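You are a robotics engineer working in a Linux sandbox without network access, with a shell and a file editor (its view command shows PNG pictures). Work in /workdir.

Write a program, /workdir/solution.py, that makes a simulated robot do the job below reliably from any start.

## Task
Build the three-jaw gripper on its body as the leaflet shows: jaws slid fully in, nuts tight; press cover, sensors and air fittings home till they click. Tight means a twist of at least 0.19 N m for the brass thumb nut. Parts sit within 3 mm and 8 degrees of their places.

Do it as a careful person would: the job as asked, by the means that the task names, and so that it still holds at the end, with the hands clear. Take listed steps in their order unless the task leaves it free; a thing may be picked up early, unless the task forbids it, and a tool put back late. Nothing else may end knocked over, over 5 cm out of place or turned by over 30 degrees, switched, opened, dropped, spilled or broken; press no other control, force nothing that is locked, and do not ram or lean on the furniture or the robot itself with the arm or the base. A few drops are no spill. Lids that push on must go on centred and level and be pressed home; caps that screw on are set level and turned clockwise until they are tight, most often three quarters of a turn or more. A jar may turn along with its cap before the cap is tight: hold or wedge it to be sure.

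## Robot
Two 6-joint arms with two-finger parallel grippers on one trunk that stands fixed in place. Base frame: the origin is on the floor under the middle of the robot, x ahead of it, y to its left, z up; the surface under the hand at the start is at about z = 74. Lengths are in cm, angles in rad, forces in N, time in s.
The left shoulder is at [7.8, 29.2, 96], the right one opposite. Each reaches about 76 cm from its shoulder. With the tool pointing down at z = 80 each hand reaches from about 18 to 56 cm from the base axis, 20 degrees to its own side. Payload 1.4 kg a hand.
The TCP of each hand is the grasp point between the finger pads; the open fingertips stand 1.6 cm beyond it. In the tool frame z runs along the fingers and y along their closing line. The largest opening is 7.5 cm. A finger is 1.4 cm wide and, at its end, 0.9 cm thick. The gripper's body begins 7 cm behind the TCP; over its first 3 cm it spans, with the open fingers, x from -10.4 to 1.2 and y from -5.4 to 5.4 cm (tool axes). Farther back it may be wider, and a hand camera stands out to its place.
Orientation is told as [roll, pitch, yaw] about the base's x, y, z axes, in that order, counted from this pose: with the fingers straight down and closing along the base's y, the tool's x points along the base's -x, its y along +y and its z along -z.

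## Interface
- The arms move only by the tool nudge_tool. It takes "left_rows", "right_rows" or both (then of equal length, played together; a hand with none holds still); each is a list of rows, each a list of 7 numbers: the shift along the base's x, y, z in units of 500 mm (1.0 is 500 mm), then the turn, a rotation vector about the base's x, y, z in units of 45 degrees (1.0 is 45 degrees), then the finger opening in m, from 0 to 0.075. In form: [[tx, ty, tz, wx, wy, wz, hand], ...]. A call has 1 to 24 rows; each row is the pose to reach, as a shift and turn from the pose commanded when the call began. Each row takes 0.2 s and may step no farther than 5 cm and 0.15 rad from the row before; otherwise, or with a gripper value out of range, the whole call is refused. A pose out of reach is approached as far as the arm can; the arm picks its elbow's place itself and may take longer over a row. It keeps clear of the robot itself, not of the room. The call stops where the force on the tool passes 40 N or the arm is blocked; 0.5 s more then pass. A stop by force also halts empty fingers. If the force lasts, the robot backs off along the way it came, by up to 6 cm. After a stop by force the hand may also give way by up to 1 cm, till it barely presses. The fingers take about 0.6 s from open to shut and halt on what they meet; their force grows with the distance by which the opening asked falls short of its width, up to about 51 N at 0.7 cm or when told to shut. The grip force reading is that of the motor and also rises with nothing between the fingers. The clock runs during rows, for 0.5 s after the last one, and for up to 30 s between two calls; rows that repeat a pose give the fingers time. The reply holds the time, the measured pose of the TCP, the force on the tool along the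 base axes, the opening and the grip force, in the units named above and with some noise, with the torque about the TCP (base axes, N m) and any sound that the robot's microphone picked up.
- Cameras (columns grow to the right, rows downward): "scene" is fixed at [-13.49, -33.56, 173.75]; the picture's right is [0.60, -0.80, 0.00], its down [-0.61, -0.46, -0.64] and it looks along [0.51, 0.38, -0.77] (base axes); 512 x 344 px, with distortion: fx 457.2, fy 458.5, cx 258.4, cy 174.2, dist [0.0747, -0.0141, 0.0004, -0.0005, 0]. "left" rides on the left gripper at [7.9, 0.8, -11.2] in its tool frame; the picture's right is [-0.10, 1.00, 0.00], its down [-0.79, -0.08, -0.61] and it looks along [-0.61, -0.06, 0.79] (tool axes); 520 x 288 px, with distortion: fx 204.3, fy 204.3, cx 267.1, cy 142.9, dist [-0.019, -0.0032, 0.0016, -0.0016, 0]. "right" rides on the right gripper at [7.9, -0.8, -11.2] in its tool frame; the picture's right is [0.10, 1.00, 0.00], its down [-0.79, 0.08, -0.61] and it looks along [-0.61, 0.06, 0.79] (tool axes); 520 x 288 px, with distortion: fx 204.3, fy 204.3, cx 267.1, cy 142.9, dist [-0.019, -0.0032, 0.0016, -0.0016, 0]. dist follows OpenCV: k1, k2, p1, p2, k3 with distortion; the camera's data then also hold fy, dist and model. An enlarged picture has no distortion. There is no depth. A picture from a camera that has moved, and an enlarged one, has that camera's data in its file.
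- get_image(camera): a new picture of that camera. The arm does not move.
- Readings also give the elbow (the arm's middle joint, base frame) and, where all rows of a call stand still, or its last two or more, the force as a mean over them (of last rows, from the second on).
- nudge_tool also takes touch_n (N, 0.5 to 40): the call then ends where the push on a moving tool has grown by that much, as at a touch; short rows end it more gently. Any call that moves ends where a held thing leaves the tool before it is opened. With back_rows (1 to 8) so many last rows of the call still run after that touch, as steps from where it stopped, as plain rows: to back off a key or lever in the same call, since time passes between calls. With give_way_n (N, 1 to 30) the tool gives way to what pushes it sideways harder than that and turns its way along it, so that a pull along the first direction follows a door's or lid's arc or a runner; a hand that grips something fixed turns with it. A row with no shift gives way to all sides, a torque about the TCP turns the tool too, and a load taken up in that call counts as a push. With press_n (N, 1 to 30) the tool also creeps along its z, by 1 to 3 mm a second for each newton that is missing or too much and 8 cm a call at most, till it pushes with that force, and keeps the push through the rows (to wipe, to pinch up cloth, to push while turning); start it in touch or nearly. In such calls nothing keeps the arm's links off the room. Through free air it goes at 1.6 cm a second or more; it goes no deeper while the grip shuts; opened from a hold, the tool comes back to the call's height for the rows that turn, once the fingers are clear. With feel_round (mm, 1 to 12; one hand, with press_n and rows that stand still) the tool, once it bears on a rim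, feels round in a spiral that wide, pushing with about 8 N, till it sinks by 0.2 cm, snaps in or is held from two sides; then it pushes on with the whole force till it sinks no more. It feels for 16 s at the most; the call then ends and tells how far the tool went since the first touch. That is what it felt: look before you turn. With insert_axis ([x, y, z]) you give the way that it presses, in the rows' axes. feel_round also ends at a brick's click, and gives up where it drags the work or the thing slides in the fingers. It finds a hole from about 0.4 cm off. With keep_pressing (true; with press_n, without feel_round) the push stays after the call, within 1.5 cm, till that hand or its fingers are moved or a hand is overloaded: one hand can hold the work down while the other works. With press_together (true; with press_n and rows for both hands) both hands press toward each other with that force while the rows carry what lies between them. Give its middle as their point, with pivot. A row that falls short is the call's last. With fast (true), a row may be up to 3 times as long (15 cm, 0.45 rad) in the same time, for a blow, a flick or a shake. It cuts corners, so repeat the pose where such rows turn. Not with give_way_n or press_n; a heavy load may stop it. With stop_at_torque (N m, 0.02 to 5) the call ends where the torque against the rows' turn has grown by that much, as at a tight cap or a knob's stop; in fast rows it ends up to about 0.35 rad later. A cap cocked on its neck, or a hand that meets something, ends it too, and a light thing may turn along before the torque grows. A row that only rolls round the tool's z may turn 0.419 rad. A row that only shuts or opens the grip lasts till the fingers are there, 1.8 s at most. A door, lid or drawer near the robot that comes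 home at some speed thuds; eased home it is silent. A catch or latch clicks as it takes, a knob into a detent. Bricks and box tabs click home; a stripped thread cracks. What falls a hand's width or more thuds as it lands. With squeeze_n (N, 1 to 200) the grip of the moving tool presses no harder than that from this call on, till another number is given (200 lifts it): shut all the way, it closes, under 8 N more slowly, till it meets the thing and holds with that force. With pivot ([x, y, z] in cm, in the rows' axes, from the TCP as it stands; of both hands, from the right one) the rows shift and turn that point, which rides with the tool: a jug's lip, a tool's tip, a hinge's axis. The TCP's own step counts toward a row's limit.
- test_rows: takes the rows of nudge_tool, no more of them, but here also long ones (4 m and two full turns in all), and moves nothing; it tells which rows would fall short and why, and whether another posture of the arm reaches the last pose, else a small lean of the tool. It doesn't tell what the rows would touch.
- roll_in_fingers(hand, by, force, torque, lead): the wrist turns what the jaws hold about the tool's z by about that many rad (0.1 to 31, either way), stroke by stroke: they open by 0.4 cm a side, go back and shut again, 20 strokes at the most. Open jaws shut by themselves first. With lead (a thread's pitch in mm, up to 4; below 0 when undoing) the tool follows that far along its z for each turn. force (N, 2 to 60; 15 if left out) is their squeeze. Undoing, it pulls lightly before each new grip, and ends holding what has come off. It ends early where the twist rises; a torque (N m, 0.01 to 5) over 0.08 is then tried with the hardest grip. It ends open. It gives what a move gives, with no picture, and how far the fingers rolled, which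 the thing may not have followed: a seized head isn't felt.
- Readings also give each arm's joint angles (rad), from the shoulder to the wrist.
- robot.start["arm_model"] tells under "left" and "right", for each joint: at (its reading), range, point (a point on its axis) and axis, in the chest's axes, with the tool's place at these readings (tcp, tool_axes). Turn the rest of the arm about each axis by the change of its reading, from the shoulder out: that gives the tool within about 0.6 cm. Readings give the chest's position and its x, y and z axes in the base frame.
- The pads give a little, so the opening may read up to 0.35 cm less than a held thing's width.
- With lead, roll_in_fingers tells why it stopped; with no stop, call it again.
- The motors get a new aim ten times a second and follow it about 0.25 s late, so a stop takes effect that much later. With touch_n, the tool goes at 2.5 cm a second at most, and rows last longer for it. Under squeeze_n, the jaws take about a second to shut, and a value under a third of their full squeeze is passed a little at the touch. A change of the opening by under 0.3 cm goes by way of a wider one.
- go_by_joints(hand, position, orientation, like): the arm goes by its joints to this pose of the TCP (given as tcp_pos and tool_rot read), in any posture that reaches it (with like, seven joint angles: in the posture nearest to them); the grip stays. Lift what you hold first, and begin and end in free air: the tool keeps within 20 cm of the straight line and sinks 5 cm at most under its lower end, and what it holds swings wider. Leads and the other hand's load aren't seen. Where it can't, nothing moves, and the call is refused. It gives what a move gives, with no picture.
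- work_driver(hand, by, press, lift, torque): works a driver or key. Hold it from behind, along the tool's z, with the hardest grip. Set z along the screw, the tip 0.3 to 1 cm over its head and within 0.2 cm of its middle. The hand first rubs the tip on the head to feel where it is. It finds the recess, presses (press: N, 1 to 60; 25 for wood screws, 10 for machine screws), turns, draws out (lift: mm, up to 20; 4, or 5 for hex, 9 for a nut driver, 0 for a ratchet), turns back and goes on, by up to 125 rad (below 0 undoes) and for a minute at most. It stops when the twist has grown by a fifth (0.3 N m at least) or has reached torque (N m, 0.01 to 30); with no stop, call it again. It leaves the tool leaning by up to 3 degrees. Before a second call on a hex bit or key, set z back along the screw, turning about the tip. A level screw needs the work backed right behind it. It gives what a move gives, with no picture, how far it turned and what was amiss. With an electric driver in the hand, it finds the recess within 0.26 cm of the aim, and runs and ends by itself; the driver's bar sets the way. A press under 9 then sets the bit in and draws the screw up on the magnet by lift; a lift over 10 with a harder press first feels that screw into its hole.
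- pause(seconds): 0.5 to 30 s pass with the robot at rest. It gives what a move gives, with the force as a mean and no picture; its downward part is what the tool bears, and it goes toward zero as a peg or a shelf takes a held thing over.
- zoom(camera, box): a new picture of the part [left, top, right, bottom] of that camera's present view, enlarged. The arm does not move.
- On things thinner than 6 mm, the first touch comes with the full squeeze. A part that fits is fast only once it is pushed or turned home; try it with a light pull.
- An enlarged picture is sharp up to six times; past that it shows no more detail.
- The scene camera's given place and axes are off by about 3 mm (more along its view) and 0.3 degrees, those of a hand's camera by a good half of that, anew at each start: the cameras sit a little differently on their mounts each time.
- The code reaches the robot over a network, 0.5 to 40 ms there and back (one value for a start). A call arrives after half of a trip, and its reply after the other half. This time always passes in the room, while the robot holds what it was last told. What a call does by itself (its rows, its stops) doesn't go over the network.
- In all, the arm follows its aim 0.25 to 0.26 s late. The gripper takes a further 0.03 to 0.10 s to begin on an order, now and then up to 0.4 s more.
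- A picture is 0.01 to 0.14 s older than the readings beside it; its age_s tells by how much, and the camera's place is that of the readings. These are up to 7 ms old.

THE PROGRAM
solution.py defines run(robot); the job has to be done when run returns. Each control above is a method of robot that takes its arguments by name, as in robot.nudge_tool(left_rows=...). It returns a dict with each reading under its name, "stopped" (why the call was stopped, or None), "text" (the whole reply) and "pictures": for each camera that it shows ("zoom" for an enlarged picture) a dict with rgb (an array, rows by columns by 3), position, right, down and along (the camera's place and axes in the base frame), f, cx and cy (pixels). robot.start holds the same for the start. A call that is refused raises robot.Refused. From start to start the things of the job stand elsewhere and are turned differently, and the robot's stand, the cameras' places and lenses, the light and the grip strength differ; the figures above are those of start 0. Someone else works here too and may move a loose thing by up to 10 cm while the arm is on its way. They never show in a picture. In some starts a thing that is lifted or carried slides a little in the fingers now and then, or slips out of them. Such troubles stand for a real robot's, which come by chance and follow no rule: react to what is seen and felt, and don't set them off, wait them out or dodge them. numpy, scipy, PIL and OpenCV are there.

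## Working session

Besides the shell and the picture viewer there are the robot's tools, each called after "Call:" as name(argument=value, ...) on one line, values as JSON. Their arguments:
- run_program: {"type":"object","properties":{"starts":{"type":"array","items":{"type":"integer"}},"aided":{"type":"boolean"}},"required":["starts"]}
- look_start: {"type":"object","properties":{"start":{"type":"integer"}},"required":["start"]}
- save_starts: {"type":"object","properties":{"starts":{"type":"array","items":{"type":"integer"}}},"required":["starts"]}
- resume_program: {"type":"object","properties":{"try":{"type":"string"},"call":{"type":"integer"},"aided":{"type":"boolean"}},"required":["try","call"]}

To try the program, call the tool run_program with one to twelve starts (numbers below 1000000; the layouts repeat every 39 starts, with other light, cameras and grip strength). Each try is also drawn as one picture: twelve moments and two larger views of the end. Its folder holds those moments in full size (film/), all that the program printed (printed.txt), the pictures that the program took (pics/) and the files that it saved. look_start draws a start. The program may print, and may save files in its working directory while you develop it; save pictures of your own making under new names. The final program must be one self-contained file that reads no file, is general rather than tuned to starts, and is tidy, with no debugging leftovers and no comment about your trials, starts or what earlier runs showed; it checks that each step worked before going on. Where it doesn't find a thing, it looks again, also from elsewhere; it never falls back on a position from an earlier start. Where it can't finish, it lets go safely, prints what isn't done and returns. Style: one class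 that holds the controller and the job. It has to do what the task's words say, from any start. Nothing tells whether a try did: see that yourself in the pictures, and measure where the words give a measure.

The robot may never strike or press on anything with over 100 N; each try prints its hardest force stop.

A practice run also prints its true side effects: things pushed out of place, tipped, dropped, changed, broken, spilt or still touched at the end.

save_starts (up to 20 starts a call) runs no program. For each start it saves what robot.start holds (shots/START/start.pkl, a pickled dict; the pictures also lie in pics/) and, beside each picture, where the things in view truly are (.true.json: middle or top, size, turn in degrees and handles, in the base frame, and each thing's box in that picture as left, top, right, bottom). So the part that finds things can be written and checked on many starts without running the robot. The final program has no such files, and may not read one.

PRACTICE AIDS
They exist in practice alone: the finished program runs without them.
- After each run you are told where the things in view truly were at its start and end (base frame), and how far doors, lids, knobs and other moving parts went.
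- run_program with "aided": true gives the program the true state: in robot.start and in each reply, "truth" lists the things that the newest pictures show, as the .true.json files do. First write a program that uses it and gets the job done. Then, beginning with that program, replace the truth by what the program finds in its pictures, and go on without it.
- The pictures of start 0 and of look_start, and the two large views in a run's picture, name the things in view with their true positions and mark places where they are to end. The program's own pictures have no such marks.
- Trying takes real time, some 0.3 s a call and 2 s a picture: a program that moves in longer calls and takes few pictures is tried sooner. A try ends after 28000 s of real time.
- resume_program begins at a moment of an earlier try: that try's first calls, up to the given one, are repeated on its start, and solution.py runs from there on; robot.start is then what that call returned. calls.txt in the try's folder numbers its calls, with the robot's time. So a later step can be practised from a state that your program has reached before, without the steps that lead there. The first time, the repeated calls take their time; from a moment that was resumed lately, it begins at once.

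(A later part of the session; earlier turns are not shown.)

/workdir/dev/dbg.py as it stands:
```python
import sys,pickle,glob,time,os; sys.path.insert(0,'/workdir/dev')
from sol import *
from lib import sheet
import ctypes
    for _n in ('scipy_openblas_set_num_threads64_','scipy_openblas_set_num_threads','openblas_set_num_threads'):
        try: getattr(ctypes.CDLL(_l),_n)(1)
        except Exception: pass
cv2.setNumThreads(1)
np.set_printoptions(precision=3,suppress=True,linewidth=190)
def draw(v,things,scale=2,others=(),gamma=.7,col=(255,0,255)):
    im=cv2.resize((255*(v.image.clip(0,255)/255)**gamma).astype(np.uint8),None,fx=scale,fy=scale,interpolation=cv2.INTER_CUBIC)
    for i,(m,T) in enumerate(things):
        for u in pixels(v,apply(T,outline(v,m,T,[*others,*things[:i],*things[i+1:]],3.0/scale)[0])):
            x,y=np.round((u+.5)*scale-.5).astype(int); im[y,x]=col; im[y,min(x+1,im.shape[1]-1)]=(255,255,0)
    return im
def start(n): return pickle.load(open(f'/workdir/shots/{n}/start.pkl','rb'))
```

```bash
cd /workdir; cat src/g_skills.py
```

```text
    # ---- seeing the work

    def stack(self, slot):
        return [part for part in self.built if slot is not None and part.goal.slot == slot]

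    def find_stack(self, view, B, stack):
        """The pose of a jaw with what is on it, which may have slid out of its slot a little."""
        foot, shift = stack[0].goal.seat, B @ inv(self.body)
        shape = mesh([s for p in stack for s in placed(p.kind.shape.solids, inv(foot) @ p.goal.seat)])
        others = [(BODY, B)] + [(p.kind.shape, shift @ p.T) for p in self.loose + self.built if p not in stack]
        last = (inv(self.body @ foot) @ stack[0].T)[0, 3]
        T, support = B @ foot, 0.0
        for out in sorted(np.arange(0, 3.3, 0.25), key=lambda x: abs(x - last)):
            fit = track(view, shape, B @ foot @ pose((out, 0, 0)), (0.3, 0.06, 0.04, 0.005, 0.005, 0.015), others,
                        (6, 4, 3, 2), 3)
            T, support = max((T, support), fit, key=lambda f: f[1])
            if support > 0.7 and abs(out - last) > 0.25:
                break
        self.show(view, "stack", [(shape, T)], support, twist(inv(B @ foot) @ T))
        if support < 0.25:
            raise Trouble("a jaw is not seen well")
        for part in stack:
            part.T = inv(shift) @ T @ inv(foot) @ part.goal.seat
        return T

    def sight(self, arm, goal):
        """Looks at a goal. Returns the view, and the body's and the seat's pose as this view has them."""
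        marks = [apply(goal.seat, (0, 0, 0)), apply(goal.seat, (0, 0, goal.entry))]
        marks += [BODY_TOP * UP] * (goal.slot is not None)
        view = self.look(arm, apply(self.body, np.array(marks)), 3.5)
        stack = self.stack(goal.slot)
        firm = [part for part in self.built if part.goal.done and part not in stack]
        work = mesh(BODY.solids + [s for p in firm for s in placed(p.kind.shape.solids, inv(self.body) @ p.T)])
        others = [(p.kind.shape, p.T) for p in self.loose + self.built if p not in firm]
        fits = [track(view, work, T, (0.3, 0.3, 0.3, 0.01, 0.01, 0.01), others, (8, 5, 3, 2, 2), prior=self.body)
                for T in [self.body] + slide(view, work, [self.body], 40, others)]
        B, support = max(fits, key=lambda fit: fit[1] - 0.1 * norm(fit[0][:3, 3] - self.body[:3, 3]))
        self.show(view, "body", [(work, B)], support, twist(inv(self.body) @ B))
        if support < 0.38:
            raise Trouble("the body is not seen well")
        below = [part for part in stack if part.goal is not goal]
        if not below:
            return view, B, B @ goal.seat
        return view, B, self.find_stack(view, B, below) @ inv(below[0].goal.seat) @ goal.seat

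    def locate(self, arm, part):
        """Finds a part that has been put in. Returns its pose as the view has it, and its twist from its seat."""
        goal, shape = part.goal, part.kind.shape
        view, B, seat = self.sight(arm, goal)
        others = [(other, B @ inv(self.body) @ T) for other, T in self.things(part)]
        shifts = [(x, 0, 0) for x in np.arange(0, 4.1, 0.4)] if part.kind is JAW else [
            (0, 0, z) for z in np.arange(0, goal.entry + 0.1, 0.35)]
        fits = [track(view, shape, T, (0.15, 0.15, 0.2, 0.04, 0.04, 0.08), others, (8, 5, 3, 2, 2), 3)
                for T in seat @ pose(shifts)]
        T, support = max(fits, key=lambda fit: fit[1] - 0.03 * norm(fit[0][:3, 3] - seat[:3, 3]))
        miss = twist(inv(seat) @ T) * (1, 1, 1, 1, 1, not part.kind.axial)
        self.show(view, "done", [(shape, T)], part.kind.name, support, miss)
        if support < 0.35:
            return None, None
        part.T = self.body @ inv(B) @ T
        return T, miss

    def view_of(self, goal, turn):
        """Brings a camera to see a goal; each turn gives another view. Returns the arm."""
        middle = apply(self.body @ goal.seat, (0, 0, 1.0))
        choices = [(abs(q[5] - 0.7 * (-1) ** turn * (turn > 0)) + 0.05 * norm(middle - arm.base), arm, X)
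                   for arm in self.arms for away in (18, 21, 24)
                   for X, q in zip(*self.viewpoints(arm, middle, away, (0.2, 0.35, 0.5)))]
        if not choices:
            raise Trouble(f"no view of the {goal.kind.name}")
        _, arm, X = min(choices, key=lambda choice: choice[0])
        self.travel(arm, X)
        return arm

    # ---- putting parts in

    def line_up(self, arm, goal, over):
        """Measures the held part and its seat, and comes to rest with the part at this pose from the seat."""
        self.measure_held(arm)
        seat = self.sight(arm, goal)[2]
        self.carry(arm, seat @ over, speed=6, shake=1.0)
        self.measure_held(arm)
        return self.sight(arm, goal)[2]

    def dips(self, arm, goal):
        """Dips the held part at its hole or stud again and again, each time allowing for the last miss.

        Whenever it may have entered, this yields the seat and the pose that the part was aimed at."""
        for aims in ([(0, 0), (0, 0)], [(0, 0), (0.12, 0), (-0.12, 0)], [(0, 0), (0, 0.12), (0, -0.12)]):
            seat, shift = self.line_up(arm, goal, lift(goal.entry + 0.8)), np.zeros(3)
            for aim in aims:
                mouth = seat @ pose((*aim, goal.entry))
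                for _ in range(4):
                    self.carry(arm, mouth @ pose(shift + 0.7 * UP), mouth @ pose(shift - 0.7 * UP), speed=1.5)
                    miss = self.off(arm, mouth)
                    self.log("dip", aim, miss)
                    if miss[2] < (-0.12 if goal.kind is NUT else -0.34) or norm(miss[:2]) < 0.09:
                        yield seat, mouth @ pose(shift - 0.7 * UP)
                        break
                    shift[:2] -= 0.6 * np.clip(miss[:2], -0.4, 0.4)
            self.carry(arm, seat @ lift(goal.entry + 2.0), speed=4)
        raise Trouble(f"the {goal.kind.name} does not go in")

    def enter_hole(self, arm, goal, push):
        """Finds the hole or stud, so that the held part sinks under this push. Returns the seat."""
        for seat, aim in self.dips(arm, goal):
            self.carry(arm, aim @ lift(-0.15), speed=1.5, force=-push * UP)
            self.log("probe", self.off(arm, seat @ lift(goal.entry)))
            if self.off(arm, seat)[2] < goal.entry - min(0.36 + 0.17 * push, 0.68):
                return seat

    def lower_in(self, arm, goal):
        """Lowers the held part into the bore or onto a stud, and lets it go."""
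        seat = self.enter_hole(arm, goal, 0.0 if goal.kind is RING else 1.0)
        force = seat[:3, :3] @ (-0.5 * (goal.slot is not None), 0, -1.5)
        for k in range(9):
            height = self.off(arm, seat)[2]
            if height < goal.release + 0.05:
                break
            self.carry(arm, seat @ lift(max(height - 1.5, goal.release - 0.1)), speed=2, force=force, shake=0.5 * (k > 3))
            self.log("lower", self.off(arm, seat))
        if self.off(arm, seat)[2] > goal.release + 0.6:
            raise Trouble(f"the {goal.kind.name} sticks on its way down")
        self.relax(arm)
        self.let_go(arm)

    def press_in(self, arm, goal):
        """Presses the held part in, harder and harder, till it clicks."""
        self.clicked = False
        seat = self.enter_hole(arm, goal, 1.0 if goal.kind is COVER else 6.0)
        for push in (4, 7, 10, 14, 18, 22, 25)[goal.kind is not COVER:]:
            if self.clicked:
                break
            self.carry(arm, seat @ lift(max(self.off(arm, seat)[2] - 0.3, 0)), speed=2, force=-push * UP)
            self.log("press", push, self.off(arm, seat))
        if not self.clicked:
            raise Trouble(f"the {goal.kind.name} does not click")
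        goal.clicked = True
        self.relax(arm)
        self.let_go(arm)

    def push_jaw(self, arm, seat):
        """Slides the held jaw on till it is home. The push is aimed at its foot, so that it doesn't tilt and jam."""
        inward = -seat[:3, 0]
        for k in range(8):
            out = self.off(arm, seat)[0]
            last = out < 0.9
            self.carry(arm, seat @ pose((max(out - 1.5, 0), 0, 0)), speed=1.5, force=inward * (3 if last else 2),
                       shake=0.6 * (last or k > 3))
            self.log("push", self.off(arm, seat), twist(inv(seat) @ arm.tool @ arm.held.T)[3:])
            if last and self.off(arm, seat)[0] < 0.1:
                break
        for push in (1.5, 0.5):
            self.move(arm, arm.tool, force=push * inward)

    def wriggle(self, arm, aim, force):
        """Sways and rolls the held jaw about an aim under a light push, so that its nose finds the slot."""
        t = np.linspace(0, 4 * np.pi, 40)
        sway = pose(np.c_[0 * t, 0.4 * np.sin(t), 0.15 * np.sin(2.5 * t)], np.c_[0.02 * np.sin(t / 2), 0 * t, 0 * t])
        self.carry(arm, *aim @ sway, speed=1.4, force=aim[:3, :3] @ force)

    def slide_in(self, arm, goal):
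        """Sets the held jaw's nose against the body over its slot, lets it down on the ledge and slides it in."""
        for rolls in ((0, 0), (0, 0.03, -0.03), (0, -0.05, 0.05)):
            seat, aside = self.line_up(arm, goal, pose((MOUTH + 0.2, 0, 0.7))), 0.0
            for out in (MOUTH, FACE):
                self.carry(arm, seat @ pose((out, aside, 0.6)), speed=1.5, shake=0.6)
                aside -= 0.6 * np.clip(self.off(arm, seat, NOSE)[1], -0.4, 0.4)
            self.carry(arm, seat @ pose((FACE, aside, -0.2)), speed=1.5, force=seat[:3, :3] @ (-0.5, 0, -2))
            self.log("land", self.off(arm, seat, NOSE), twist(inv(seat) @ arm.tool @ arm.held.T)[3:])
            for k, roll in enumerate((None, *rolls)):
                aim, force = seat @ pose((FACE - 0.9, aside, -0.1), (roll or 0, 0, 0)), (-1.5, 0, -1.5 - 0.5 * k)
                if roll is None:
                    self.carry(arm, aim, speed=1.5, force=seat[:3, :3] @ force)
                else:
                    self.wriggle(arm, aim, force)
                self.log("nose", roll, self.off(arm, seat, NOSE), twist(inv(seat) @ arm.tool @ arm.held.T)[3:])
                if self.off(arm, seat, NOSE)[0] < FACE - 0.55:
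                    break
            self.measure_held(arm)
            if self.off(arm, seat, NOSE)[0] < FACE - 0.55:
                self.push_jaw(arm, seat)
                self.let_go(arm, 1.0)
                return
            self.back_out(arm, goal)
        raise Trouble("the jaw does not enter its slot")

    def start_nut(self, arm, goal):
        """Sets the held nut level on its stud, starts it on the thread and lets it go."""
        for seat, _ in self.dips(arm, goal):
            self.measure_held(arm)
            seat = self.sight(arm, goal)[2]
            miss = self.off(arm, seat)
            self.log("perch", miss)
            across = seat[:3, :2] @ miss[:2] @ arm.tool[:3, 1]
            if abs(across) < 0.14 and norm(miss[:2]) < 0.27 and miss[2] < goal.entry - 0.05:
                poses = pose(seat[:3, 3]) @ about(2, -np.arange(0, 1.3, 0.2)) @ pose(-seat[:3, 3]) @ arm.tool
                free = np.cumprod(backward(arm, poses)[1] > 0.03).astype(bool)
                self.move(arm, arm.tool, *poses[free], force=seat[:3, :3] @ (-0.5, 0, -2))
                self.relax(arm)
                self.let_go(arm, 1.2, 3.0)
                return

    def back_out(self, arm, goal):
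        """Takes the held part out of its slot or hole, or off its stud."""
        seat = self.body @ goal.seat
        self.relax(arm)
        out, _, height = self.off(arm, seat)
        if goal.kind is JAW and height < 1 and out < MOUTH + 0.5:
            self.move(arm, pose((MOUTH + 0.6 - out) * seat[:3, 0]) @ arm.tool, speed=2, force=1.5 * seat[:3, 0])
        self.move(arm, lift(max(goal.entry + 2.5 - height, 0.5)) @ arm.tool, speed=3)

    # ---- finishing what has been put in

    def regrip(self, part):
        """Grips a part that is on the body. Returns the arm."""
        grips = self.grips(part.kind)
        cost, poses = self.options(part.kind, grips, rise(part.T), 1.2, part)
        a, g = np.unravel_index((cost + grips.dislike).argmin(), cost.shape)
        if not np.isfinite(cost[a, g]):
            raise Trouble(f"the {part.kind.name} cannot be gripped again")
        plan = Rec(arm=self.arms[a], part=part, take=poses[a, g], width=grips.widths[g])
        plan.arm.opening = plan.width + 1.2
        self.travel(plan.arm, lift(5) @ plan.take)
        self.close_on(plan)
        return plan.arm

    def slide_home(self, slot):
        """Grips the topmost part on a jaw and pushes the jaw fully in."""
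        stack = self.stack(slot)
        arm = self.regrip(stack[-1])
        width, arm.held = arm.held.width, None
        view, B, seat = self.sight(arm, stack[0].goal)
        arm.held = Rec(kind=JAW, T=inv(arm.tool) @ self.find_stack(view, B, stack), width=width)
        try:
            self.push_jaw(arm, seat)
        finally:
            self.let_go(arm, 1.2)
        return arm

    def stroke(self, arm, nut):
        """The longest free clockwise sweep of the tool round a nut, as turns of the tool a tenth of a rad apart."""
        best, things = [], self.things(nut)
        for pitch in (0.15, 0.0, 0.3, -0.15, 0.45, 0.6, 0.75, -0.3):
            turns = leaning(-np.arange(0, 4 * np.pi, 0.1), pitch)
            poses = tool_at(apply(nut.T, NUT_GRIP) + np.array([[[0, 0, 3]], [[0, 0, 0]]]), turns, PAD)
            free = (backward(arm, poses)[1].min(0) > 0.13) & (self.clearance(None, poses[1], 3.7, things) > 0.5)
            for first, last in np.flatnonzero(np.diff(np.r_[0, free, 0])).reshape(-1, 2):
                best = turns[first:last] if last - first > len(best) + 3 else best
        return best

    def turn_nut(self, arm, poses, inward, pace, idle):
        """One stroke with the nut gripped, in pieces that get short once the twist grows. Idle collects the
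        readings of the free turning. Returns how many of the poses were used, and whether the nut is tight."""
        done, twists = 0, [0.0] * 8
        while done < len(poses) - 1:
            piece = poses[done + 1:done + 1 + pace]
            done += len(piece)
            self.move(arm, *piece, force=0.7 * inward - UP)
            reading = (arm.torque + np.cross(arm.tool[:3, 3] - apply(arm.tool, PAD), arm.force) / 100)[2]
            twists.append(reading - np.median(idle))
            self.log("twist", done, reading, twists[-1]) if twists[-1] > 0.09 else None
            if min(twists[-2:]) > 2 * TIGHT or min(twists[-3:]) > 1.45 * TIGHT or np.median(twists[-8:]) > 1.3 * TIGHT:
                return done, True
            if twists[-1] > 0.1:
                pace = 1
            else:
                idle.append(reading)
                pace = max(pace, 3)
        return done, False

    def tighten(self, nut):
        """Turns a nut down stroke by stroke till it is tight on its sleeve. Returns the arm."""
        arm, turns = max(((arm, self.stroke(arm, nut)) for arm in self.arms),
                         key=lambda choice: len(choice[1]) * (1.0 if choice[0].parked else 1.3))
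        self.log("stroke", arm.hand, len(turns), len(turns) and np.degrees(np.arcsin(-turns[0][2, 0])))
        if len(turns) < 5:
            raise Trouble("there is no room to turn a nut")
        inward, idle = -(self.body @ nut.goal.seat)[:3, 0], [0.1] * 3
        arm.opening = 3.7
        self.travel(arm, tool_at(apply(nut.T, NUT_GRIP) + 3 * UP, turns[0], PAD))
        for _ in range(600 // len(turns)):
            T, miss = self.locate(arm, nut)
            if T is None or norm(miss[:2]) > 0.4:
                raise Trouble("the nut is not seen on its stud")
            poses = tool_at(apply(T, NUT_GRIP), turns, PAD)
            self.reach(arm, poses[0])
            self.pinch(arm, NUT.holds[0][1], NUT)
            done, tight = self.turn_nut(arm, poses, inward, 13 if miss[2] > 0.3 else 3, idle)
            if tight and miss[2] < 0.4:
                for push in (2.5, 1.5, 0.5):
                    self.move(arm, arm.tool, force=push * inward)
                self.let_go(arm, 1.3, 3.0)
                nut.tight = True
                return arm
            if tight:
                self.move(arm, *poses[done::-1])
                done = 0
            self.relax(arm)
            self.grip(arm, 3.7, 2)
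            self.move(arm, *poses[done::-1])
        raise Trouble("a nut does not get tight")

    def finish(self, part, arm=None):
        """Checks a part that has been put in and does one thing that it still needs. Returns the arm that did it,
        or None if nothing is left to do."""
        goal = part.goal
        for turn in range(3):
            arm = self.view_of(goal, turn) if turn or arm is None else arm
            T, miss = self.locate(arm, part)
            if T is not None or goal.clicked:
                break
        else:
            self.built.remove(part)
            raise Trouble(f"the {part.kind.name} is not in its place")
        if part.kind is NUT and not part.tight and norm(miss[:2]) < 0.4:
            return self.tighten(part)
        if goal.clicked or part.kind is JAW or part.tight or (
                goal.skill != self.press_in and norm(miss[:3]) < 0.3 and norm(miss[3:]) < 0.13):
            out = (inv(self.body @ goal.seat) @ self.stack(goal.slot)[0].T)[0, 3] if goal.slot is not None else 0.0
            if out > (0.18 if part.kind in (JAW, NUT) else 0.6):
                return self.slide_home(goal.slot)
            part.T = self.body @ goal.seat @ pose((max(out, 0), 0, 0))
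            return None
        arm = self.regrip(part)
        self.built.remove(part)
        self.put_in(arm, goal, True)
        return arm
```

```bash
cd /workdir; cat src/h_job.py; cat src/d_detect.py; tail -5 src/e_robot.py
```

```text
    # ---- the steps

    def steps(self):
        """The leaflet's steps in their order, each as a list of goals.

        Entry is the height over its seat at which a part meets its hole or stud; it is let go at release."""
        def goals(kind, skill, seats, entry, release=0.0):
            way = [lift(h) for h in (release, (release + entry) / 2, entry + 0.5, entry + 3)]
            if kind is JAW:
                way = pose([(0, 0, 0), (MOUTH / 2, 0, 0), (MOUTH, 0, 0), (MOUTH, 0, 3)])
            if kind is NUT:
                way[1] = way[0] @ about(2, -0.8)
            return [Rec(kind=kind, skill=skill, seat=seat, entry=entry, release=release, way=self.body @ seat @ way,
                        slot=k if kind.count == 3 else None, price=0.0, clicked=False, done=False)
                    for k, seat in enumerate(seats)]

        jaws = about(2, SLOTS) @ pose((STUD_RADIUS, 0, LEDGE))
        return [goals(RING, self.lower_in, [lift(BORE_FLOOR)], BODY_TOP - BORE_FLOOR, 3.0),
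                goals(PISTON, self.lower_in, [lift(BORE_FLOOR + 1.2)], BODY_TOP - BORE_FLOOR - 1.2, 0.15),
                goals(JAW, self.slide_in, jaws, 0.0),
                goals(COVER, self.press_in, [lift(BODY_TOP)], 1.16),
                goals(BLOCK, self.lower_in, jaws @ lift(1.4), STUD_TOP - 1.75),
                goals(SLEEVE, self.lower_in, jaws @ lift(2.83), STUD_TOP - 2.83, 0.4),
                goals(NUT, self.start_nut, jaws @ lift(5.03), STUD_TOP - 5.03, 0.6),
                goals(FITTING, self.press_in, pose([(PORT_X, y, PORT_TOP - 1.3) for y in FITTING_PORTS]), 1.3),
                goals(SENSOR, self.press_in, pose([(PORT_X, y, PORT_TOP - 1.3) for y in SENSOR_PORTS]), 1.3)]

    def still_held(self, arm):
        if arm.held and arm.width < min(arm.held.width - 0.45, 0.5 * arm.held.width):
            arm.held = None
        return arm.held is not None

    def put_in(self, arm, goal, again=False):
        """Does the goal's skill with the held part. If that fails, the part is taken out again."""
        try:
            if again:
                self.back_out(arm, goal)
            goal.skill(arm, goal)
        except self.faults:
            arm.shunned.append(arm.tool)
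            if self.still_held(arm):
                self.back_out(arm, goal)
            raise
        finally:
            if arm.held is None:
                self.built.append(Rec(kind=goal.kind, T=self.body @ goal.seat, goal=goal, tight=False))

    def deliver(self, parts, goals):
        """Takes one of the parts and puts it in, or sets it down where it can be gripped better. Returns the arm."""
        kind = goals[0].kind
        plan = self.plan(parts, goals) if parts else None
        self.log("plan", kind.name, plan and (plan.cost, plan.arm.hand, plan.part.T[:3, 3], plan.goal.way[0][:3, 3]))
        if plan is None:
            self.loose = [part for part in self.loose if part not in parts]
            raise Trouble(f"no {kind.name} is found that can be gripped")
        plan = self.take(plan)
        self.measure_held(plan.arm)
        if plan.goal.seat is None:
            self.set_down(plan.arm, self.bring(plan.arm, [plan.goal]))
        else:
            self.put_in(plan.arm, self.bring(plan.arm, goals))
        return plan.arm

    def fetch(self, goals, attempt):
        kind = goals[0].kind
        if not any(part.kind is kind for part in self.loose):
            self.survey([kind], 3.0 * (-1) ** attempt * (attempt % 3))
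        return self.deliver([part for part in self.loose if part.kind is kind], goals)

    def shut_in(self, part, steps):
        """Whether a loose part will be hard to grip once all that goes before it is built."""
        if norm(part.T[:2, 3] - self.body[:2, 3]) > 15:
            return False
        built, grips = self.built, self.grips(part.kind)
        now = (self.options(part.kind, grips, rise(part.T), 1.2, part)[0] + grips.dislike).min()
        self.built = [Rec(kind=goal.kind, T=self.body @ goal.seat)
                      for goals in steps[:KINDS.index(part.kind)] for goal in goals]
        later = (self.options(part.kind, grips, rise(part.T), 1.2, part)[0] + grips.dislike).min()
        self.built = built
        self.log("shut in", part.kind.name, now, later) if later > 1.5 else None
        return later > now + 1.5

    def make_room(self, steps):
        """Moves loose parts away from the body before they are shut in."""
        for _ in range(4):
            part = next((part for part in self.loose if self.shut_in(part, steps)), None)
            try:
                if part is None:
                    return
                self.deliver([part], self.spots(part.kind, part.kind.rests[:2], part))
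            except self.faults as trouble:
                self.recover(trouble)

    def recover(self, trouble):
        """Frees both hands: what they hold goes to a free spot of the table."""
        print(f"Trouble: {trouble}.")
        self.log("TROUBLE", trouble)
        for arm, attempt in product(self.arms, range(4)):
            try:
                if self.still_held(arm):
                    kind, as_held = arm.held.kind, arm.held.T[2, :3]
                    rests = (kind.rests[:1], kind.rests, resting(kind, as_held))[min(attempt, 2)]
                    self.set_down(arm, self.bring(arm, self.spots(kind, rests, None, [(0, 0), (1, 0)])))
                    arm.free = True
                elif not arm.parked and not arm.free:
                    self.relax(arm)
                    self.let_go(arm, 0.9 * (arm.opening == 0), np.clip(TRAVEL_HEIGHT - arm.tool[2, 3], 0.5, 5.0))
                    arm.free = True
                    self.scan(arm)
            except self.faults as more:
                self.log("TROUBLE in recovery", more)

    def do_step(self, goals):
        """Works at a step till all its goals are seen to be met, or it has gone wrong too often."""
        arm, troubles = None, 0
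        for _ in range(8 + 8 * len(goals)):
            begun = [part for part in self.built if part.goal in goals and not part.goal.done]
            try:
                if begun:
                    arm = self.finish(begun[0], arm)
                    begun[0].goal.done = arm is None
                else:
                    arm = self.fetch([goal for goal in goals if not goal.done], troubles)
            except self.faults as trouble:
                arm, troubles = None, troubles + 1
                self.recover(trouble)
            if all(goal.done for goal in goals):
                self.log("STEP DONE", goals[0].kind.name)
                return
        raise Trouble(f"the step with the {goals[0].kind.name} is not done, nor those after it")

    def work(self):
        try:
            self.prepare()
            self.survey(KINDS)
            self.mark_field()
            steps = self.steps()
            for goals in steps:
                self.make_room(steps)
                self.do_step(goals)
            nuts = next(goals for goals in steps if goals[0].kind is NUT)
            for goal in nuts:
                goal.done = False
            self.do_step(nuts)
            print("The gripper is built.")
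        except self.faults as trouble:
            self.recover(trouble)
            print(f"Not finished: {trouble}.")
        for arm, _ in product(self.arms, range(2)):
            try:
                if not arm.parked:
                    self.park(arm)
            except self.faults as trouble:
                self.recover(trouble)


def run(robot):
    Assembly(robot).work()
def table_tone(view, things):
    """The commonest tone where the view shows the table in front of the robot, or None."""
    i, j = np.mgrid[2:view.size[0]:5, 2:view.size[1]:5].reshape(2, -1)
    x, y, _ = ground(view, np.c_[i, j], TABLE).T
    free = (x > 20) & (x < 70) & (np.abs(y) < 50) & (grown(paint(view, [*view.covers, *things]), 4)[j, i] == 0)
    samples = tones(view)[j[free], i[free]]
    samples = samples[samples[:, 1] - samples[:, 0] < -0.08]
    return np.median(samples, 0) if len(samples) > 500 else None


def colour_match(view, likeness, known, kind, T, reach):
    """Slides the part over the picture to where its colour fills it and ends at its rim."""
    middle = apply(T, kind.shape.middle)
    per_cm = view.K[0, 0] / apply(inv(view.T), middle)[2]
    shrink = max(1.0, per_cm / 8)
    rim, margin = max(2, int(0.35 * per_cm / shrink)), int(reach * per_cm / shrink)
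    uv = pixels(view, apply(T, kind.shape.points))
    corner, size = uv.min(0) - (rim + 1) * shrink, (np.ptp(uv, axis=0) / shrink).astype(int) + 2 * rim + 3
    body = paint(view, [(kind.shape, T)], [kind.colour], corner, size, shrink)
    around = grown(body, rim) - body
    warp = np.c_[np.eye(2) * shrink, corner + (0.5 - margin) * shrink - 0.5]
    seen, alike = [cv2.warpAffine(m, warp, tuple(size + 2 * margin), flags=cv2.INTER_LINEAR | cv2.WARP_INVERSE_MAP)
                   for m in (known, likeness * known)]
    shown, filled, spilt = [cv2.matchTemplate(m, t.astype(np.float32), cv2.TM_CCORR)
                            for m, t in ((seen, body), (alike, body), (alike, around))]
    match = (filled - 0.3 * (shown - filled)) / (shown + spilt + 0.3 * (body.sum() - shown) + 1)
    _, best, _, at = cv2.minMaxLoc(match)
    return best, shifted(view, T, kind.shape.middle, (np.array(at) - margin) * shrink)


def colour_guesses(view, likeness, known, kind, uv, reach, floor):
    """For each way that the part can rest, the turns at which its colour best matches the picture round a pixel."""
    coloured = kind.shape.points[kind.shape.faces[kind.shape.colours == kind.colour]].reshape(-1, 3)
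    centre = np.median(coloured, 0) if kind is JAW else (coloured.min(0) + coloured.max(0)) / 2
    for number, rest in enumerate(kind.rests):
        matches = []
        for yaw in [0.0] if kind.axial and abs(rest[2, 2]) > 0.99 else np.arange(0, 2 * np.pi, np.pi / 9):
            T = about(2, yaw) @ rest
            middle = apply(T, centre)
            T = pose(ground(view, uv, floor(ground(view, uv, TABLE + PLATE + middle[2])) + middle[2]) - middle) @ T
            matches.append((*colour_match(view, likeness, known, kind, T, reach), kind, number))
        yield from sorted(matches, key=lambda m: -m[0])[:3 if number else 6]


def identify(view, likeness, known, colour, uv, reach, floor, things):
    """The part of this colour that best explains the picture round a pixel, as a record, or None."""
    guesses = [guess for kind in KINDS if kind.colour == colour
               for guess in colour_guesses(view, likeness, known, kind, uv, reach, floor)]
    fits, top = [], max(guess[0] for guess in guesses)
    for match, T, kind, number in guesses:
        if match < max(0.25, top - 0.2):
            continue
        rest, eye, middle = kind.rests[number], view.T[:3, 3], apply(T, kind.shape.middle)
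        height = apply(rest, kind.shape.middle)[2]
        height += floor(ground(view, pixels(view, middle), TABLE + PLATE + height))
        T = pose((middle - eye) * (height - middle[2]) / (middle[2] - eye[2])) @ T
        tilt = 0.06 if number else 0.012
        sigma = np.abs(np.r_[rest[:3, :3].T @ (1, 1, 0.3), rest[:3, :3].T @ (tilt, tilt, 0.3)])
        far = max(3, int(0.35 * view.K[0, 0] / norm(middle - eye)))
        T, support = track(view, kind.shape, T, sigma, things, (far, (far + 2) // 2, 2, 2), max(1.5, far / 3))
        score = support * colour_match(view, likeness, known, kind, T, 0)[0] - 0.05 * (number > 0)
        fits.append(Rec(kind=kind, T=T, rest=number, score=score, sigma=sigma))
    fits = sorted(fits, key=lambda fit: -fit.score)[:3]
    for fit in (fit for fit in fits if fit.score > max(0.12, fits[0].score - 0.12) or fit is fits[0]):
        fit.T, support = polish(view, fit.kind.shape, fit.T, fit.sigma, things)
        fit.score = support * colour_match(view, likeness, known, fit.kind, fit.T, 0)[0] - 0.05 * (fit.rest > 0)
    return max(fits, key=lambda fit: fit.score, default=None)


def open_ground(view, colour, things):
    """Where in the picture this colour would tell of a loose part."""
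    masking = [(shape, T) for shape, T in things if colour == "grey" or {colour, "print"} & set(shape.colours)]
    blocked = paint(view, masking, None if colour == "grey" else [colour, "print"]) | paint(view, view.covers)
    return 1 - grown(blocked, 1 + view.K[0, 0] / 250).astype(np.float32)


def blobs(view, likeness, least):
    """Patches of a colour that are about a part's size, as their pixel, their place and their span."""
    mask = cv2.morphologyEx((likeness > 0.5).astype(np.uint8), cv2.MORPH_OPEN, np.ones((2, 2)))
    _, _, boxes, centres = cv2.connectedComponentsWithStats(mask)
    for size, uv in zip(boxes[1:], centres[1:]):
        place = ground(view, uv, TABLE + 1.2)
        per_cm = view.K[0, 0] / apply(inv(view.T), place)[2]
        area, span = size[4] / per_cm ** 2, size[2:4].max() / per_cm
        if per_cm > 3 and least < area < 50 and span < 14 and 16 < place[0] < 85 and abs(place[1]) < 66:
            yield uv, place, span


            self.body_hint = twist(seen)[[0, 1, 5]], (0.5, 0.5, 0.006)
        self.find_leaflet(scene)
        for arm in self.arms:
            self.calibrate(arm)
```

```bash
cd /workdir; cat src/c_vision.py; cat dev/build.py; cat dev/main.py; cat dev/quick.py; cat tmp/ed.py
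```

```text
# --------------------------------------------------------------------------------------------------- vision
# A view has a camera pose T, a matrix K and an image. Things are pairs of a shape and its pose in the room.

TINTS = {"red": (1.0, 0.15), "orange": (0.58, -0.6), "brass": (0.14, -0.58), "green": (-0.95, -0.35),
         "blue": (-0.55, 0.85)}
FIELD = np.array([(1, 0, 2.0), (-1, 0, 2.0), (0, 1, 2.0), (0, -1, 2.0)])


def make_view(picture):
    K = np.array([[picture["f"], 0, picture["cx"]], [0, picture.get("fy", picture["f"]), picture["cy"]], [0, 0, 1.0]])
    rgb = np.ascontiguousarray(picture["rgb"])
    if "dist" in picture:
        maps = cv2.initUndistortRectifyMap(K, np.array(picture["dist"], float), None, K, rgb.shape[1::-1], cv2.CV_32F)
        rgb = cv2.remap(rgb, *maps, cv2.INTER_CUBIC, borderMode=cv2.BORDER_REPLICATE)
    axes = Rotation.from_matrix(np.array([picture["right"], picture["down"], picture["along"]]).T)
    return Rec(T=pose(picture["position"], axes.as_rotvec()), K=K, image=rgb.astype(np.float32),
               size=np.array(rgb.shape[1::-1]), covers=[])


def pixels(view, points):
    local = apply(inv(view.T), points)
    return local[..., :2] / np.maximum(local[..., 2:], 0.5) * view.K[(0, 1), (0, 1)] + view.K[:2, 2]


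def inside(view, uv, margin=0):
    return ((uv >= margin) & (uv <= view.size - 1 - margin)).all(-1)


def ground(view, uv, height):
    """Where the ray through a pixel meets this height."""
    ray = (uv - view.K[:2, 2]) / view.K[(0, 1), (0, 1)] @ view.T[:3, :2].T + view.T[:3, 2]
    return view.T[:3, 3] + ray * (height - view.T[2, 3]) / np.minimum(ray[..., 2:], -1e-3)


def facing(view, shape, T):
    eye = apply(inv(T), view.T[:3, 3])
    return (shape.normals * (eye - shape.points[shape.faces[:, 0]])).sum(1) > 0


def hidden(view, points, things):
    """Which of the points lie behind one of the things."""
    camera, out = inv(view.T), np.zeros(len(points), bool)
    if not len(points):
        return out
    local = apply(camera, points)
    rays, slopes = unit(local), local[:, :2] / np.maximum(local[:, 2:], 0.5)
    local, low, high = (local - 0.04 * rays).astype(np.float32), slopes.min(0), slopes.max(0)
    for shape, T in things:
        middle = apply(camera @ T, shape.middle)
        near = np.flatnonzero(middle @ middle - (rays @ middle) ** 2 < shape.radius ** 2)
        if len(near):
            corners = apply(camera @ T, shape.points)[shape.faces[facing(view, shape, T)]]
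            xy, z = corners[..., :2], corners[..., 2:]
            beside = ((xy < low * z).all(1) | (xy > high * z).all(1)).any(1) | (z > local[:, 2].max()).all((1, 2))
            corners = corners[~beside]
            weights = inv(corners[np.abs(np.linalg.det(corners)) > 1e-7]).astype(np.float32)
            a, b, c = [local[near] @ weights[:, :, k].T for k in range(3)]
            out[near] |= ((a > 0) & (b > 0) & (c > 0) & (a + b + c > 1)).any(1)
    return out


def outline(view, shape, T, others=(), step=4.0, creases=True):
    """Points along the shape's edges that the view shows, with the edges' normals in the picture."""
    front = facing(view, shape, T)[shape.sides]
    edges = shape.edges[(front[:, 0] != front[:, 1]) | (shape.crease & front.all(1) & creases)]
    edges = edges[(apply(inv(view.T) @ T, shape.points)[edges, 2] > 1).all(1)]
    along = np.diff(pixels(view, apply(T, shape.points))[edges], axis=1)[:, 0]
    lengths = np.minimum(norm(along, axis=1), 1500)
    marks = np.arange(step / 2, lengths.sum(), step)
    k = np.searchsorted(np.cumsum(lengths), marks)
    rest = ((np.cumsum(lengths)[k] - marks) / lengths[k])[:, None]
    points = shape.points[edges[k, 0]] * rest + shape.points[edges[k, 1]] * (1 - rest)
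    shown = inside(view, pixels(view, apply(T, points)), 3)
    shown[shown] = ~hidden(view, apply(T, points[shown]), [(shape, T), *view.covers, *others])
    return points[shown], unit(along[k[shown]])[:, ::-1] * (-1, 1)


def nearest_edges(view, uv, normals, reach):
    """How far along each normal the picture has an edge, and how clear that is."""
    steps = np.arange(-reach - 1, reach + 1.01, 0.5)
    profile = 0
    for aside in (-1.5, 0, 1.5):
        at = ((uv + aside * normals[:, ::-1] * (1, -1))[:, None] + steps[:, None] * normals[:, None]).astype(np.float32)
        profile = profile + cv2.remap(view.image, at[..., 0], at[..., 1], cv2.INTER_CUBIC,
                                      borderMode=cv2.BORDER_REPLICATE) / 3
    slope = norm(profile[:, 2:] - profile[:, :-2], axis=2)
    slope *= np.sqrt(120 / (10 + np.clip(profile.mean((1, 2)), 20, 110)))[:, None]
    steps, before, peak, after = steps[2:-2], slope[:, :-2], slope[:, 1:-1], slope[:, 2:]
    score = ((peak >= before) & (peak > after)) * peak / (peak + 25) * np.exp(-0.5 * (steps / (0.6 * reach)) ** 2)
    best = np.arange(len(uv)), score.argmax(1)
    before, peak, after, found = before[best], peak[best], after[best], score[best] > 0
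    offset = steps[best[1]] + 0.25 * (before - after) / np.minimum(before - 2 * peak + after, -1e-6)
    return offset * found, peak ** 2 / (peak ** 2 + 10 ** 2) * found


def track(view, shape, T, sigma, others=(), reaches=(8, 5, 3, 2), step=4.0, prior=None, creases=True):
    """Fits the shape's edges to the picture. Sigma tells how far it may shift and turn from the prior pose.

    Returns the pose and the share of its edges that the picture bears out."""
    prior, stiffness = T if prior is None else prior, np.diag(np.array(sigma, float) ** -2)
    focal, support = view.K[(0, 1), (0, 1)], 0.0
    for reach in reaches:
        points, normals = outline(view, shape, T, others, step, creases)
        if len(points) < 10:
            return T, 0.0
        uv = pixels(view, apply(T, points))
        offset, clear = nearest_edges(view, uv, normals, reach)
        aim, scale = uv + offset[:, None] * normals, max(0.3 * reach, 0.5)
        for _ in range(4):
            to_camera = inv(view.T) @ T
            uv = pixels(view, apply(T, points))
            miss = ((aim - uv) * normals).sum(1)
            slope = np.c_[normals * focal, -(normals * (uv - view.K[:2, 2])).sum(1)] / apply(to_camera, points)[:, 2:]
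            slope = slope @ to_camera[:3, :3]
            J = np.c_[slope, np.cross(points, slope)]
            weighted = J.T * clear / (1 + (miss / scale) ** 2) ** 2 / (4 * scale ** 2)
            change = np.linalg.solve(weighted @ J + stiffness, weighted @ miss - stiffness @ twist(inv(prior) @ T))
            T = T @ pose(change[:3], change[3:])
        support = float((clear * (np.abs(miss) < 1)).mean())
    return T, support


def polish(view, shape, T, sigma, others=(), prior=None):
    """Fits again from poses nearer, farther and turned, as far as sigma allows, and keeps the best fit."""
    ray = T[:3, :3].T @ unit(apply(T, shape.middle) - view.T[:3, 3])
    best = track(view, shape, T, sigma, others, (4, 3, 2), 3, prior)
    for size in (1.0, 0.5):
        turn = size * np.minimum(sigma[3:], 0.12) * (np.array(sigma[3:]) > 0.045)
        changes = [pose(size * min(np.abs(ray) @ sigma[:3], 0.35) * ray), pose(turn=turn)][:1 + turn.any()]
        for change in (C for change in changes for C in (change, inv(change))):
            middle = pose(shape.middle)
            fit = track(view, shape, best[0] @ middle @ change @ inv(middle), sigma, others, (5, 3, 2, 2), 3, prior)
            best = max(best, fit, key=lambda f: f[1])
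    return best


def edge_maps(view, shrink):
    """The edge strength of the shrunk picture for eight directions of the normal."""
    image = cv2.resize(view.image, None, fx=1 / shrink, fy=1 / shrink, interpolation=cv2.INTER_AREA)
    image = cv2.GaussianBlur(image, (0, 0), 0.7)
    gx, gy = [cv2.Sobel(image, cv2.CV_32F, *order, scale=0.25) for order in ((1, 0), (0, 1))]
    xx, xy, yy = (gx * gx).sum(2), (gx * gy).sum(2), (gy * gy).sum(2)
    strength, angle = (xx + yy) / (xx + yy + 15 ** 2), np.arctan2(2 * xy, xx - yy) / 2
    return np.array([strength * np.cos(angle - k * np.pi / 8) ** 8 for k in range(8)], np.float32)


def direction_bins(normals):
    return np.round(np.arctan2(normals[:, 1], normals[:, 0]) / (np.pi / 8)).astype(int) % 8


def shifted(view, T, point, shift):
    """The pose moved square to the view, so that a point of it moves by this many pixels."""
    local = apply(inv(view.T) @ T, point)
    return pose(view.T[:3, :2] @ (shift * local[2] / view.K[(0, 1), (0, 1)])) @ T


def slide(view, shape, guesses, reach, others=(), shrink=2, keep=3):
    """The guessed poses that match the picture best once they are slid over it, best first."""
    margin = int(reach / shrink)
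    maps = np.pad(edge_maps(view, shrink), ((0, 0), (margin, margin + 1), (margin, margin + 1)), constant_values=0.08)
    found = []
    for T in guesses:
        points, normals = outline(view, shape, T, others, 2.5 * shrink)
        if len(points) >= 10:
            x, y = np.round((pixels(view, apply(T, points)) + 0.5) / shrink - 0.5).astype(int).T
            match = sum(maps[k, j:j + 2 * margin + 1, i:i + 2 * margin + 1]
                        for k, i, j in zip(direction_bins(normals), x, y)) / (len(points) + 10)
            _, best, _, at = cv2.minMaxLoc(match)
            found.append((best, shifted(view, T, points.mean(0), (np.array(at) - margin) * shrink)))
    return [T for _, T in sorted(found, key=lambda f: -f[0])[:keep]]


def sweep(view, shape, xs, ys, yaws, others=(), keep=4):
    """The upright poses on the table at which the shape's edges match the picture best."""
    maps, found = edge_maps(view, 2), []
    for x in np.array_split(xs, 2):
        for y in np.array_split(ys, 3):
            places = np.stack(np.meshgrid(x, y, [TABLE]), -1).reshape(-1, 3)
            for yaw in yaws:
                points, normals = outline(view, shape, pose(places.mean(0), yaw * UP), others, 4)
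                if len(points) >= 30:
                    some = slice(None, None, len(points) // 150 + 1)
                    uv = pixels(view, places[:, None] + apply(about(2, yaw), points[some]))
                    i, j = np.moveaxis(np.clip(uv // 2, 0, view.size // 2 - 1).astype(int), -1, 0)
                    match = np.where(inside(view, uv), maps[direction_bins(normals[some]), j, i], 0.1).mean(1)
                    found.append((match.max(), pose(places[match.argmax()], yaw * UP)))
    return [T for _, T in sorted(found, key=lambda f: -f[0])[:keep]]


def clipped(polygon):
    """The part of a polygon, in a camera's frame, that lies in front of the camera."""
    for side in FIELD:
        corners = [(a, b, a @ side, b @ side) for a, b in zip(polygon, np.roll(polygon, -1, 0))]
        polygon = np.reshape([p for a, b, u, v in corners
                              for p in [a] * int(u > 0) + [a + (b - a) * u / (u - v + 1e-12)] * int(u * v < 0)], (-1, 3))
    return polygon


def paint(view, things, colours=None, corner=(0, 0), size=None, shrink=1.0):
    """A mask of the things' faces, or of those in these colours, for the picture or a shrunk part of it."""
    def project(local):
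        uv = local[..., :2] / np.maximum(local[..., 2:], 1e-3) * view.K[(0, 1), (0, 1)] + view.K[:2, 2]
        return np.round(((uv - corner + 0.5) / shrink - 0.5) * 8).astype(np.int32)

    mask = np.zeros((view.size if size is None else size)[::-1], np.uint8)
    for shape, T in things:
        to_camera = inv(view.T) @ T
        triangles = apply(to_camera, shape.points)[shape.faces]
        within = triangles @ FIELD.T > 0
        shown = np.flatnonzero(facing(view, shape, T) & within.any(1).all(1))
        whole, corners = within.all((1, 2)), project(triangles)
        values = np.isin(shape.colours, shape.colours if colours is None else colours).astype(int).tolist()
        for k in shown[np.argsort(-norm(apply(to_camera, shape.centres[shown]), axis=1))]:
            polygon = corners[k] if whole[k] else project(clipped(triangles[k]))
            if len(polygon):
                cv2.fillConvexPoly(mask, polygon, values[k], shift=3)
    return mask


def grown(mask, by):
    return cv2.dilate(mask, cv2.getStructuringElement(cv2.MORPH_ELLIPSE, (2 * int(by) + 1,) * 2))


def tones(view):
    """Red and blue against green, and the brightness, all as logarithms."""
    red, green, blue = np.moveaxis(np.log(np.maximum(cv2.GaussianBlur(view.image, (0, 0), 0.7), 0) + 8), -1, 0)
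    return np.stack([red - green, blue - green, green], -1)


def colour_maps(view, table):
    """For each colour, how much each pixel looks like it beside the table's tone."""
    tone = tones(view) - table
    maps = {}
    for name, tint in TINTS.items():
        share = tone[..., :2] @ tint / np.dot(tint, tint)
        aside = np.abs(tone[..., :2] @ (tint[1], -tint[0])) / np.dot(tint, tint) / (0.04 + 0.2 * np.abs(share))
        maps[name] = np.clip(share / 0.25 - 1.1, 0, 1) * np.clip(2 - aside, 0, 1)
    cool = tone[..., 1] - 0.3 * tone[..., 0] + 0.15 * np.clip(-tone[..., 2] - 0.7, 0, 0.7)
    maps["grey"] = (np.clip(cool / 0.08 - 1, 0, 1) * np.clip(4 - cool / 0.14, 0, 1)
                    * np.clip(3 - np.abs(tone[..., 0] + 0.08) / 0.07, 0, 1))
    return {name: m.astype(np.float32) for name, m in maps.items()}


import glob
def build():
    s=''.join(open(f).read() for f in sorted(glob.glob('/workdir/src/*.py'))); open('/workdir/dev/sol.py','w').write(s); return s
if __name__=='__main__': print(len(build().splitlines()),'lines')
import sys; sys.path.insert(0,'/workdir/dev')
from harness import *
def run(robot):
    s=Dbg(robot)
    try: s.work()
    except Exception: traceback.print_exc(file=sys.stdout)
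    s.close()
import sys; sys.path.insert(0,'/workdir/dev')
from harness import *
class Quick(Dbg):
    count=0
    def tighten(s,nut):
        if nut.goal.slot==0: return super().tighten(nut)
        nut.tight=True; return [a for a in s.arms if not a.parked][0]
    def recover(s,t):
        s.count+=1
        if s.count>14: raise SystemError('too many troubles')
        super().recover(t)
def run(robot):
    s=Quick(robot)
    try: s.work()
    except Exception: traceback.print_exc(file=sys.stdout)
    s.close()
def sub(f,a,b,n=1):
    s=open(f).read(); assert s.count(a)>=1,(f,a[:60]); assert n==0 or s.count(a)==n,(f,a[:60],s.count(a)); open(f,'w').write(s.replace(a,b))
def cut(f,a,b,new):
    s=open(f).read(); i=s.index(a); j=s.index(b,i) if b else len(s); open(f,'w').write(s[:i]+new+s[j:])
A,B,C,D,E,F,G,H=['/workdir/src/'+x for x in 'a_geom.py b_parts.py c_vision.py d_detect.py e_robot.py f_map.py g_skills.py h_job.py'.split()]
```

```bash
cd /workdir; cat dev/exp_jaw.py; cat dev/harness.py; cat dev/sum.py; cat dev/lg.sh; ls runs | tail -15; nproc; free -g | head -2
```

```text
import sys; sys.path.insert(0,'/workdir/dev')
from harness import *
class Exp(Dbg):
    seen=set()
    def note(s,r):
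        super().note(r)
        t=r.get('text','')
        import re
        k=re.sub(r'[-\d.]+','#',t.split('\nt:')[0])[:200]
        if k not in s.seen and hasattr(s,'arms') and hasattr(s,'loose'): s.seen.add(k); s.log('TEXT',t[:330].replace('\n',' | '))
    def travel(s,arm,X):
        super().travel(arm,X)
        before=arm.read[:3,3]-arm.command[:3,3]; t0=s.reply['t']
        try:
            s.note(s.robot.go_by_joints(hand=arm.hand,position=arm.command[:3,3].tolist(),orientation=Rotation.from_matrix((arm.command@DOWN)[:3,:3]).as_euler('xyz').tolist(),like=list(s.reply[arm.hand+'_joint angles'])))
            s.log('sync',arm.hand,before,arm.read[:3,3]-arm.command[:3,3],s.reply['t']-t0,arm.width)
        except s.robot.Refused as e: s.log('sync refused',str(e)[:200])
    def steps(s): return [super().steps()[2]]
    def make_room(s,steps): pass
    def state(s,arm,seat): return np.r_[s.off(arm,seat,NOSE),twist(inv(seat)@arm.tool@arm.held.T)[3:]]
    def slide_in(s,arm,goal):
        trials=[(0,0,4),(.15,0,4),(-.15,0,4),(.3,0,4),(-.3,0,4),(0,.025,4),(0,-.025,4),(0,0,2),(0,0,7),(0,0,4)]
        done=False
        for n,(aside,roll,down) in enumerate(trials):
            if n%5==0: seat=s.line_up(arm,goal,pose((MOUTH,0,0.7))); shift=0.0; R=seat[:3,:3]
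            for _ in range(4):
                at=seat@pose((MOUTH-.1,aside+shift,0),(roll,-0.005,0))
                s.carry(arm,at@lift(.7),at@lift(-.5),speed=1.5)
                miss=s.off(arm,seat,NOSE)[1]-aside
                if abs(miss)<.08: break
                shift-=.6*np.clip(miss,-.4,.4)
            a=s.state(arm,seat); h=s.off(arm,seat)[2]
            s.carry(arm,at@pose((-.65,0,h)),speed=1.5,force=R@(-1.5,0,-down)); b=s.state(arm,seat)
            def here(): 
                o=s.off(arm,seat); return seat@pose((o[0]-.1,o[1],h),(roll,-.005,0))
            s.carry(arm,here(),speed=1.5,force=R@(-4,0,-down),shake=.6); c=s.state(arm,seat)
            res='IN' if c[0]<2.95 else 'no'; more=[]
            if res=='no':
                for side in (1.5,-1.5,3,-3,4.5,-4.5):
                    s.carry(arm,here(),speed=1.5,force=R@(-3,side,-down),shake=.8); d=s.state(arm,seat); more.append((side,d[:3].round(2).tolist()))
                    if d[0]<2.95: res='SW'; break
            s.log('TRIAL',goal.slot,(aside,roll,down),res,'land',a.round(2)[:3],a[3:],'slide',b[:3].round(2),'push',c[:3].round(2),c[3:],more)
            if n==len(trials)-1 and res!='no': break
            s.relax(arm); o=s.off(arm,seat)
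            s.carry(arm,seat@pose((MOUTH+.1,o[1]*(res!='no'),h)),speed=2,force=R@(1.5,0,0))
            s.carry(arm,seat@pose((MOUTH+.1,0,.7)),speed=2)
        else: return super().slide_in(arm,goal)
        s.measure_held(arm); s.push_jaw(arm,seat); s.let_go(arm,1.0)
    count=0
    def recover(s,t):
        s.count+=1
        if s.count>3: raise SystemError('too many troubles')
        super().recover(t)
    def survey(s,kinds,shift=0.): super().survey([JAW],shift)
def run(robot):
    s=Exp(robot)
    try:
        s.prepare(); s.survey(KINDS); s.mark_field(); s.do_step(s.steps()[0])
    except Exception: s.log(traceback.format_exc())
    s.close()
import sys; sys.path.insert(0,'/workdir/dev')
from dbg import *
import sol,traceback
class Counting:
    def __init__(s,r): s._r=r; s.n=0; s.start=r.start; s.Refused=r.Refused
    def __getattr__(s,k):
        f=getattr(s._r,k)
        def g(**kw):
            s.n+=1; r=f(**kw); s.last=(k,kw); return r
        return g
class Dbg(Assembly):
    def __init__(s,robot):
        os.makedirs('v',exist_ok=True); s.k=0; s.f=open('log.txt','w',buffering=1); s.moves=[]; s.t0=time.time(); c=Counting(robot); c.start={**c.start,'pictures':c.start['pictures'] if len(c.start.get('pictures',{}))==3 else start(0)['pictures']}; super().__init__(c)
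    def log(s,*a): print(f"[{s.robot.n} {s.reply.get('t',0):.0f}s]",*[np.round(x,3) if isinstance(x,(np.ndarray,float)) else x for x in a],file=s.f)
    def show(s,view,tag,things,*a):
        things=[t for t in things if t[1] is not None]; s.k+=1; name=f'v/{s.k:03d}_{tag}'
        cv2.imwrite(name+'.jpg',draw(view,things,1.0 if 0 else 2)[...,::-1],[1,88]); s.log(name,*a)
        d=dict(view.__dict__); d['image']=cv2.imencode('.png',view.image.astype(np.uint8))[1]; d['covers']=[(-2*m.points[0,1],T) for m,T in view.covers[:1]]
        pickle.dump((d,[T for _,T in things],dict(body=s.body,leaflet=s.leaflet,built=[(p.kind.name,p.T) for p in s.built])),open(name+'.pkl','wb'))
    def play(s,arm,joints,**kw):
        q0=arm.q
        try: super().play(arm,joints,**kw)
        finally:
            s.moves.append((arm.hand,q0,np.array(joints),arm.q,arm.force,arm.torque,s.robot.n))
            if s.reply.get('heard'): s.log('HEARD',s.reply['heard'])
    def recover(s,t):
        if not isinstance(t,Trouble): s.log('TROUBLE BUG',''.join(traceback.format_exception(t))[-900:])
        super().recover(t)
    def checkpoint(s,tag):
        K={k.name:k for k in KINDS}; d={k:v for k,v in s.__dict__.items() if k not in('robot','f','moves','t0','reply')}
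        pickle.dump(d,open(f'cp_{tag}.pkl','wb')); s.log('CHECKPOINT',tag)
    def restore(s,f):
        K={k.name:k for k in KINDS}; d=pickle.load(open(glob.glob('/workdir/runs/'+f)[0],'rb')); rep=s.reply; s.__dict__.update(d)
        s.loose=[Rec(**p.__dict__) for p in s.loose]; s.built=[Rec(**p.__dict__) for p in s.built]
        for p in s.loose+s.built+[a.held for a in s.arms if a.held]: p.kind=K[p.kind.name]
        for p in s.built:
            if hasattr(p,'goal'): p.goal=Rec(**p.goal.__dict__); p.goal.kind=p.kind
        if hasattr(s,'g'): s.g=Rec(**s.g.__dict__); s.g.kind=K[s.g.kind.name]
        for a in s.arms: a.__dict__.setdefault('load',np.zeros(6)); a.__dict__.setdefault('shunned',[])
        s.note(rep)
    def close(s):
        pickle.dump((s.moves,[(a.sights,a.mount,a.offsets) for a in s.arms],s.body),open('moves.pkl','wb')); print('real',round(time.time()-s.t0),'cpu',round(time.process_time()))
def loadview(f):
    d,Ts,w=pickle.load(open(f,'rb')); d['image']=cv2.imdecode(d['image'],1).astype(np.float32); d['covers']=[(fingers(round(x,2)),T) for x,T in d['covers']]; return Rec(**d),Ts,Rec(**w)
import sys,glob,re
# sum.py runprefix : one compact block per run
for d in sorted(glob.glob(f'/workdir/runs/{sys.argv[1]}*')):
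    L=open(d+'/log.txt').read().splitlines(); print('==',d.split('/')[-1],L[-1][:14])
    print('  ',' '.join(re.sub(r'\[\d+ (\d+)s\] STEP DONE (\w+)',r'\2:\1',l) for l in L if 'STEP DONE' in l))
    T=[l[:150] for l in L if 'TROUBLE' in l or ('HEARD' in l and 'snap' not in l)]
    for l in T[:int(sys.argv[2]) if len(sys.argv)>2 else 10]: print('  ',l)
    if len(T)>10: print('   ..',len(T))
#!/bin/bash
# lg.sh run [from-line]
cut -c1-${W:-170} /workdir/runs/$1/log.txt | sed 's/np.float64//g; s/^\[\([0-9]*\) [0-9]*s\]/\1/; s/v\///' | grep -v -e _scan -e 'inspect \[\]' | tail -n +${2:-1}
036_start52
036_start55
036_start60
036_start65
036_start66
036_start71
036_start74
036_start75
036_start77
037_start44
037_start49
037_start55
037_start60
037_start65
037_start75
2
               total        used        free      shared  buff/cache   available
Mem:               3           0           3           0           0           3
```

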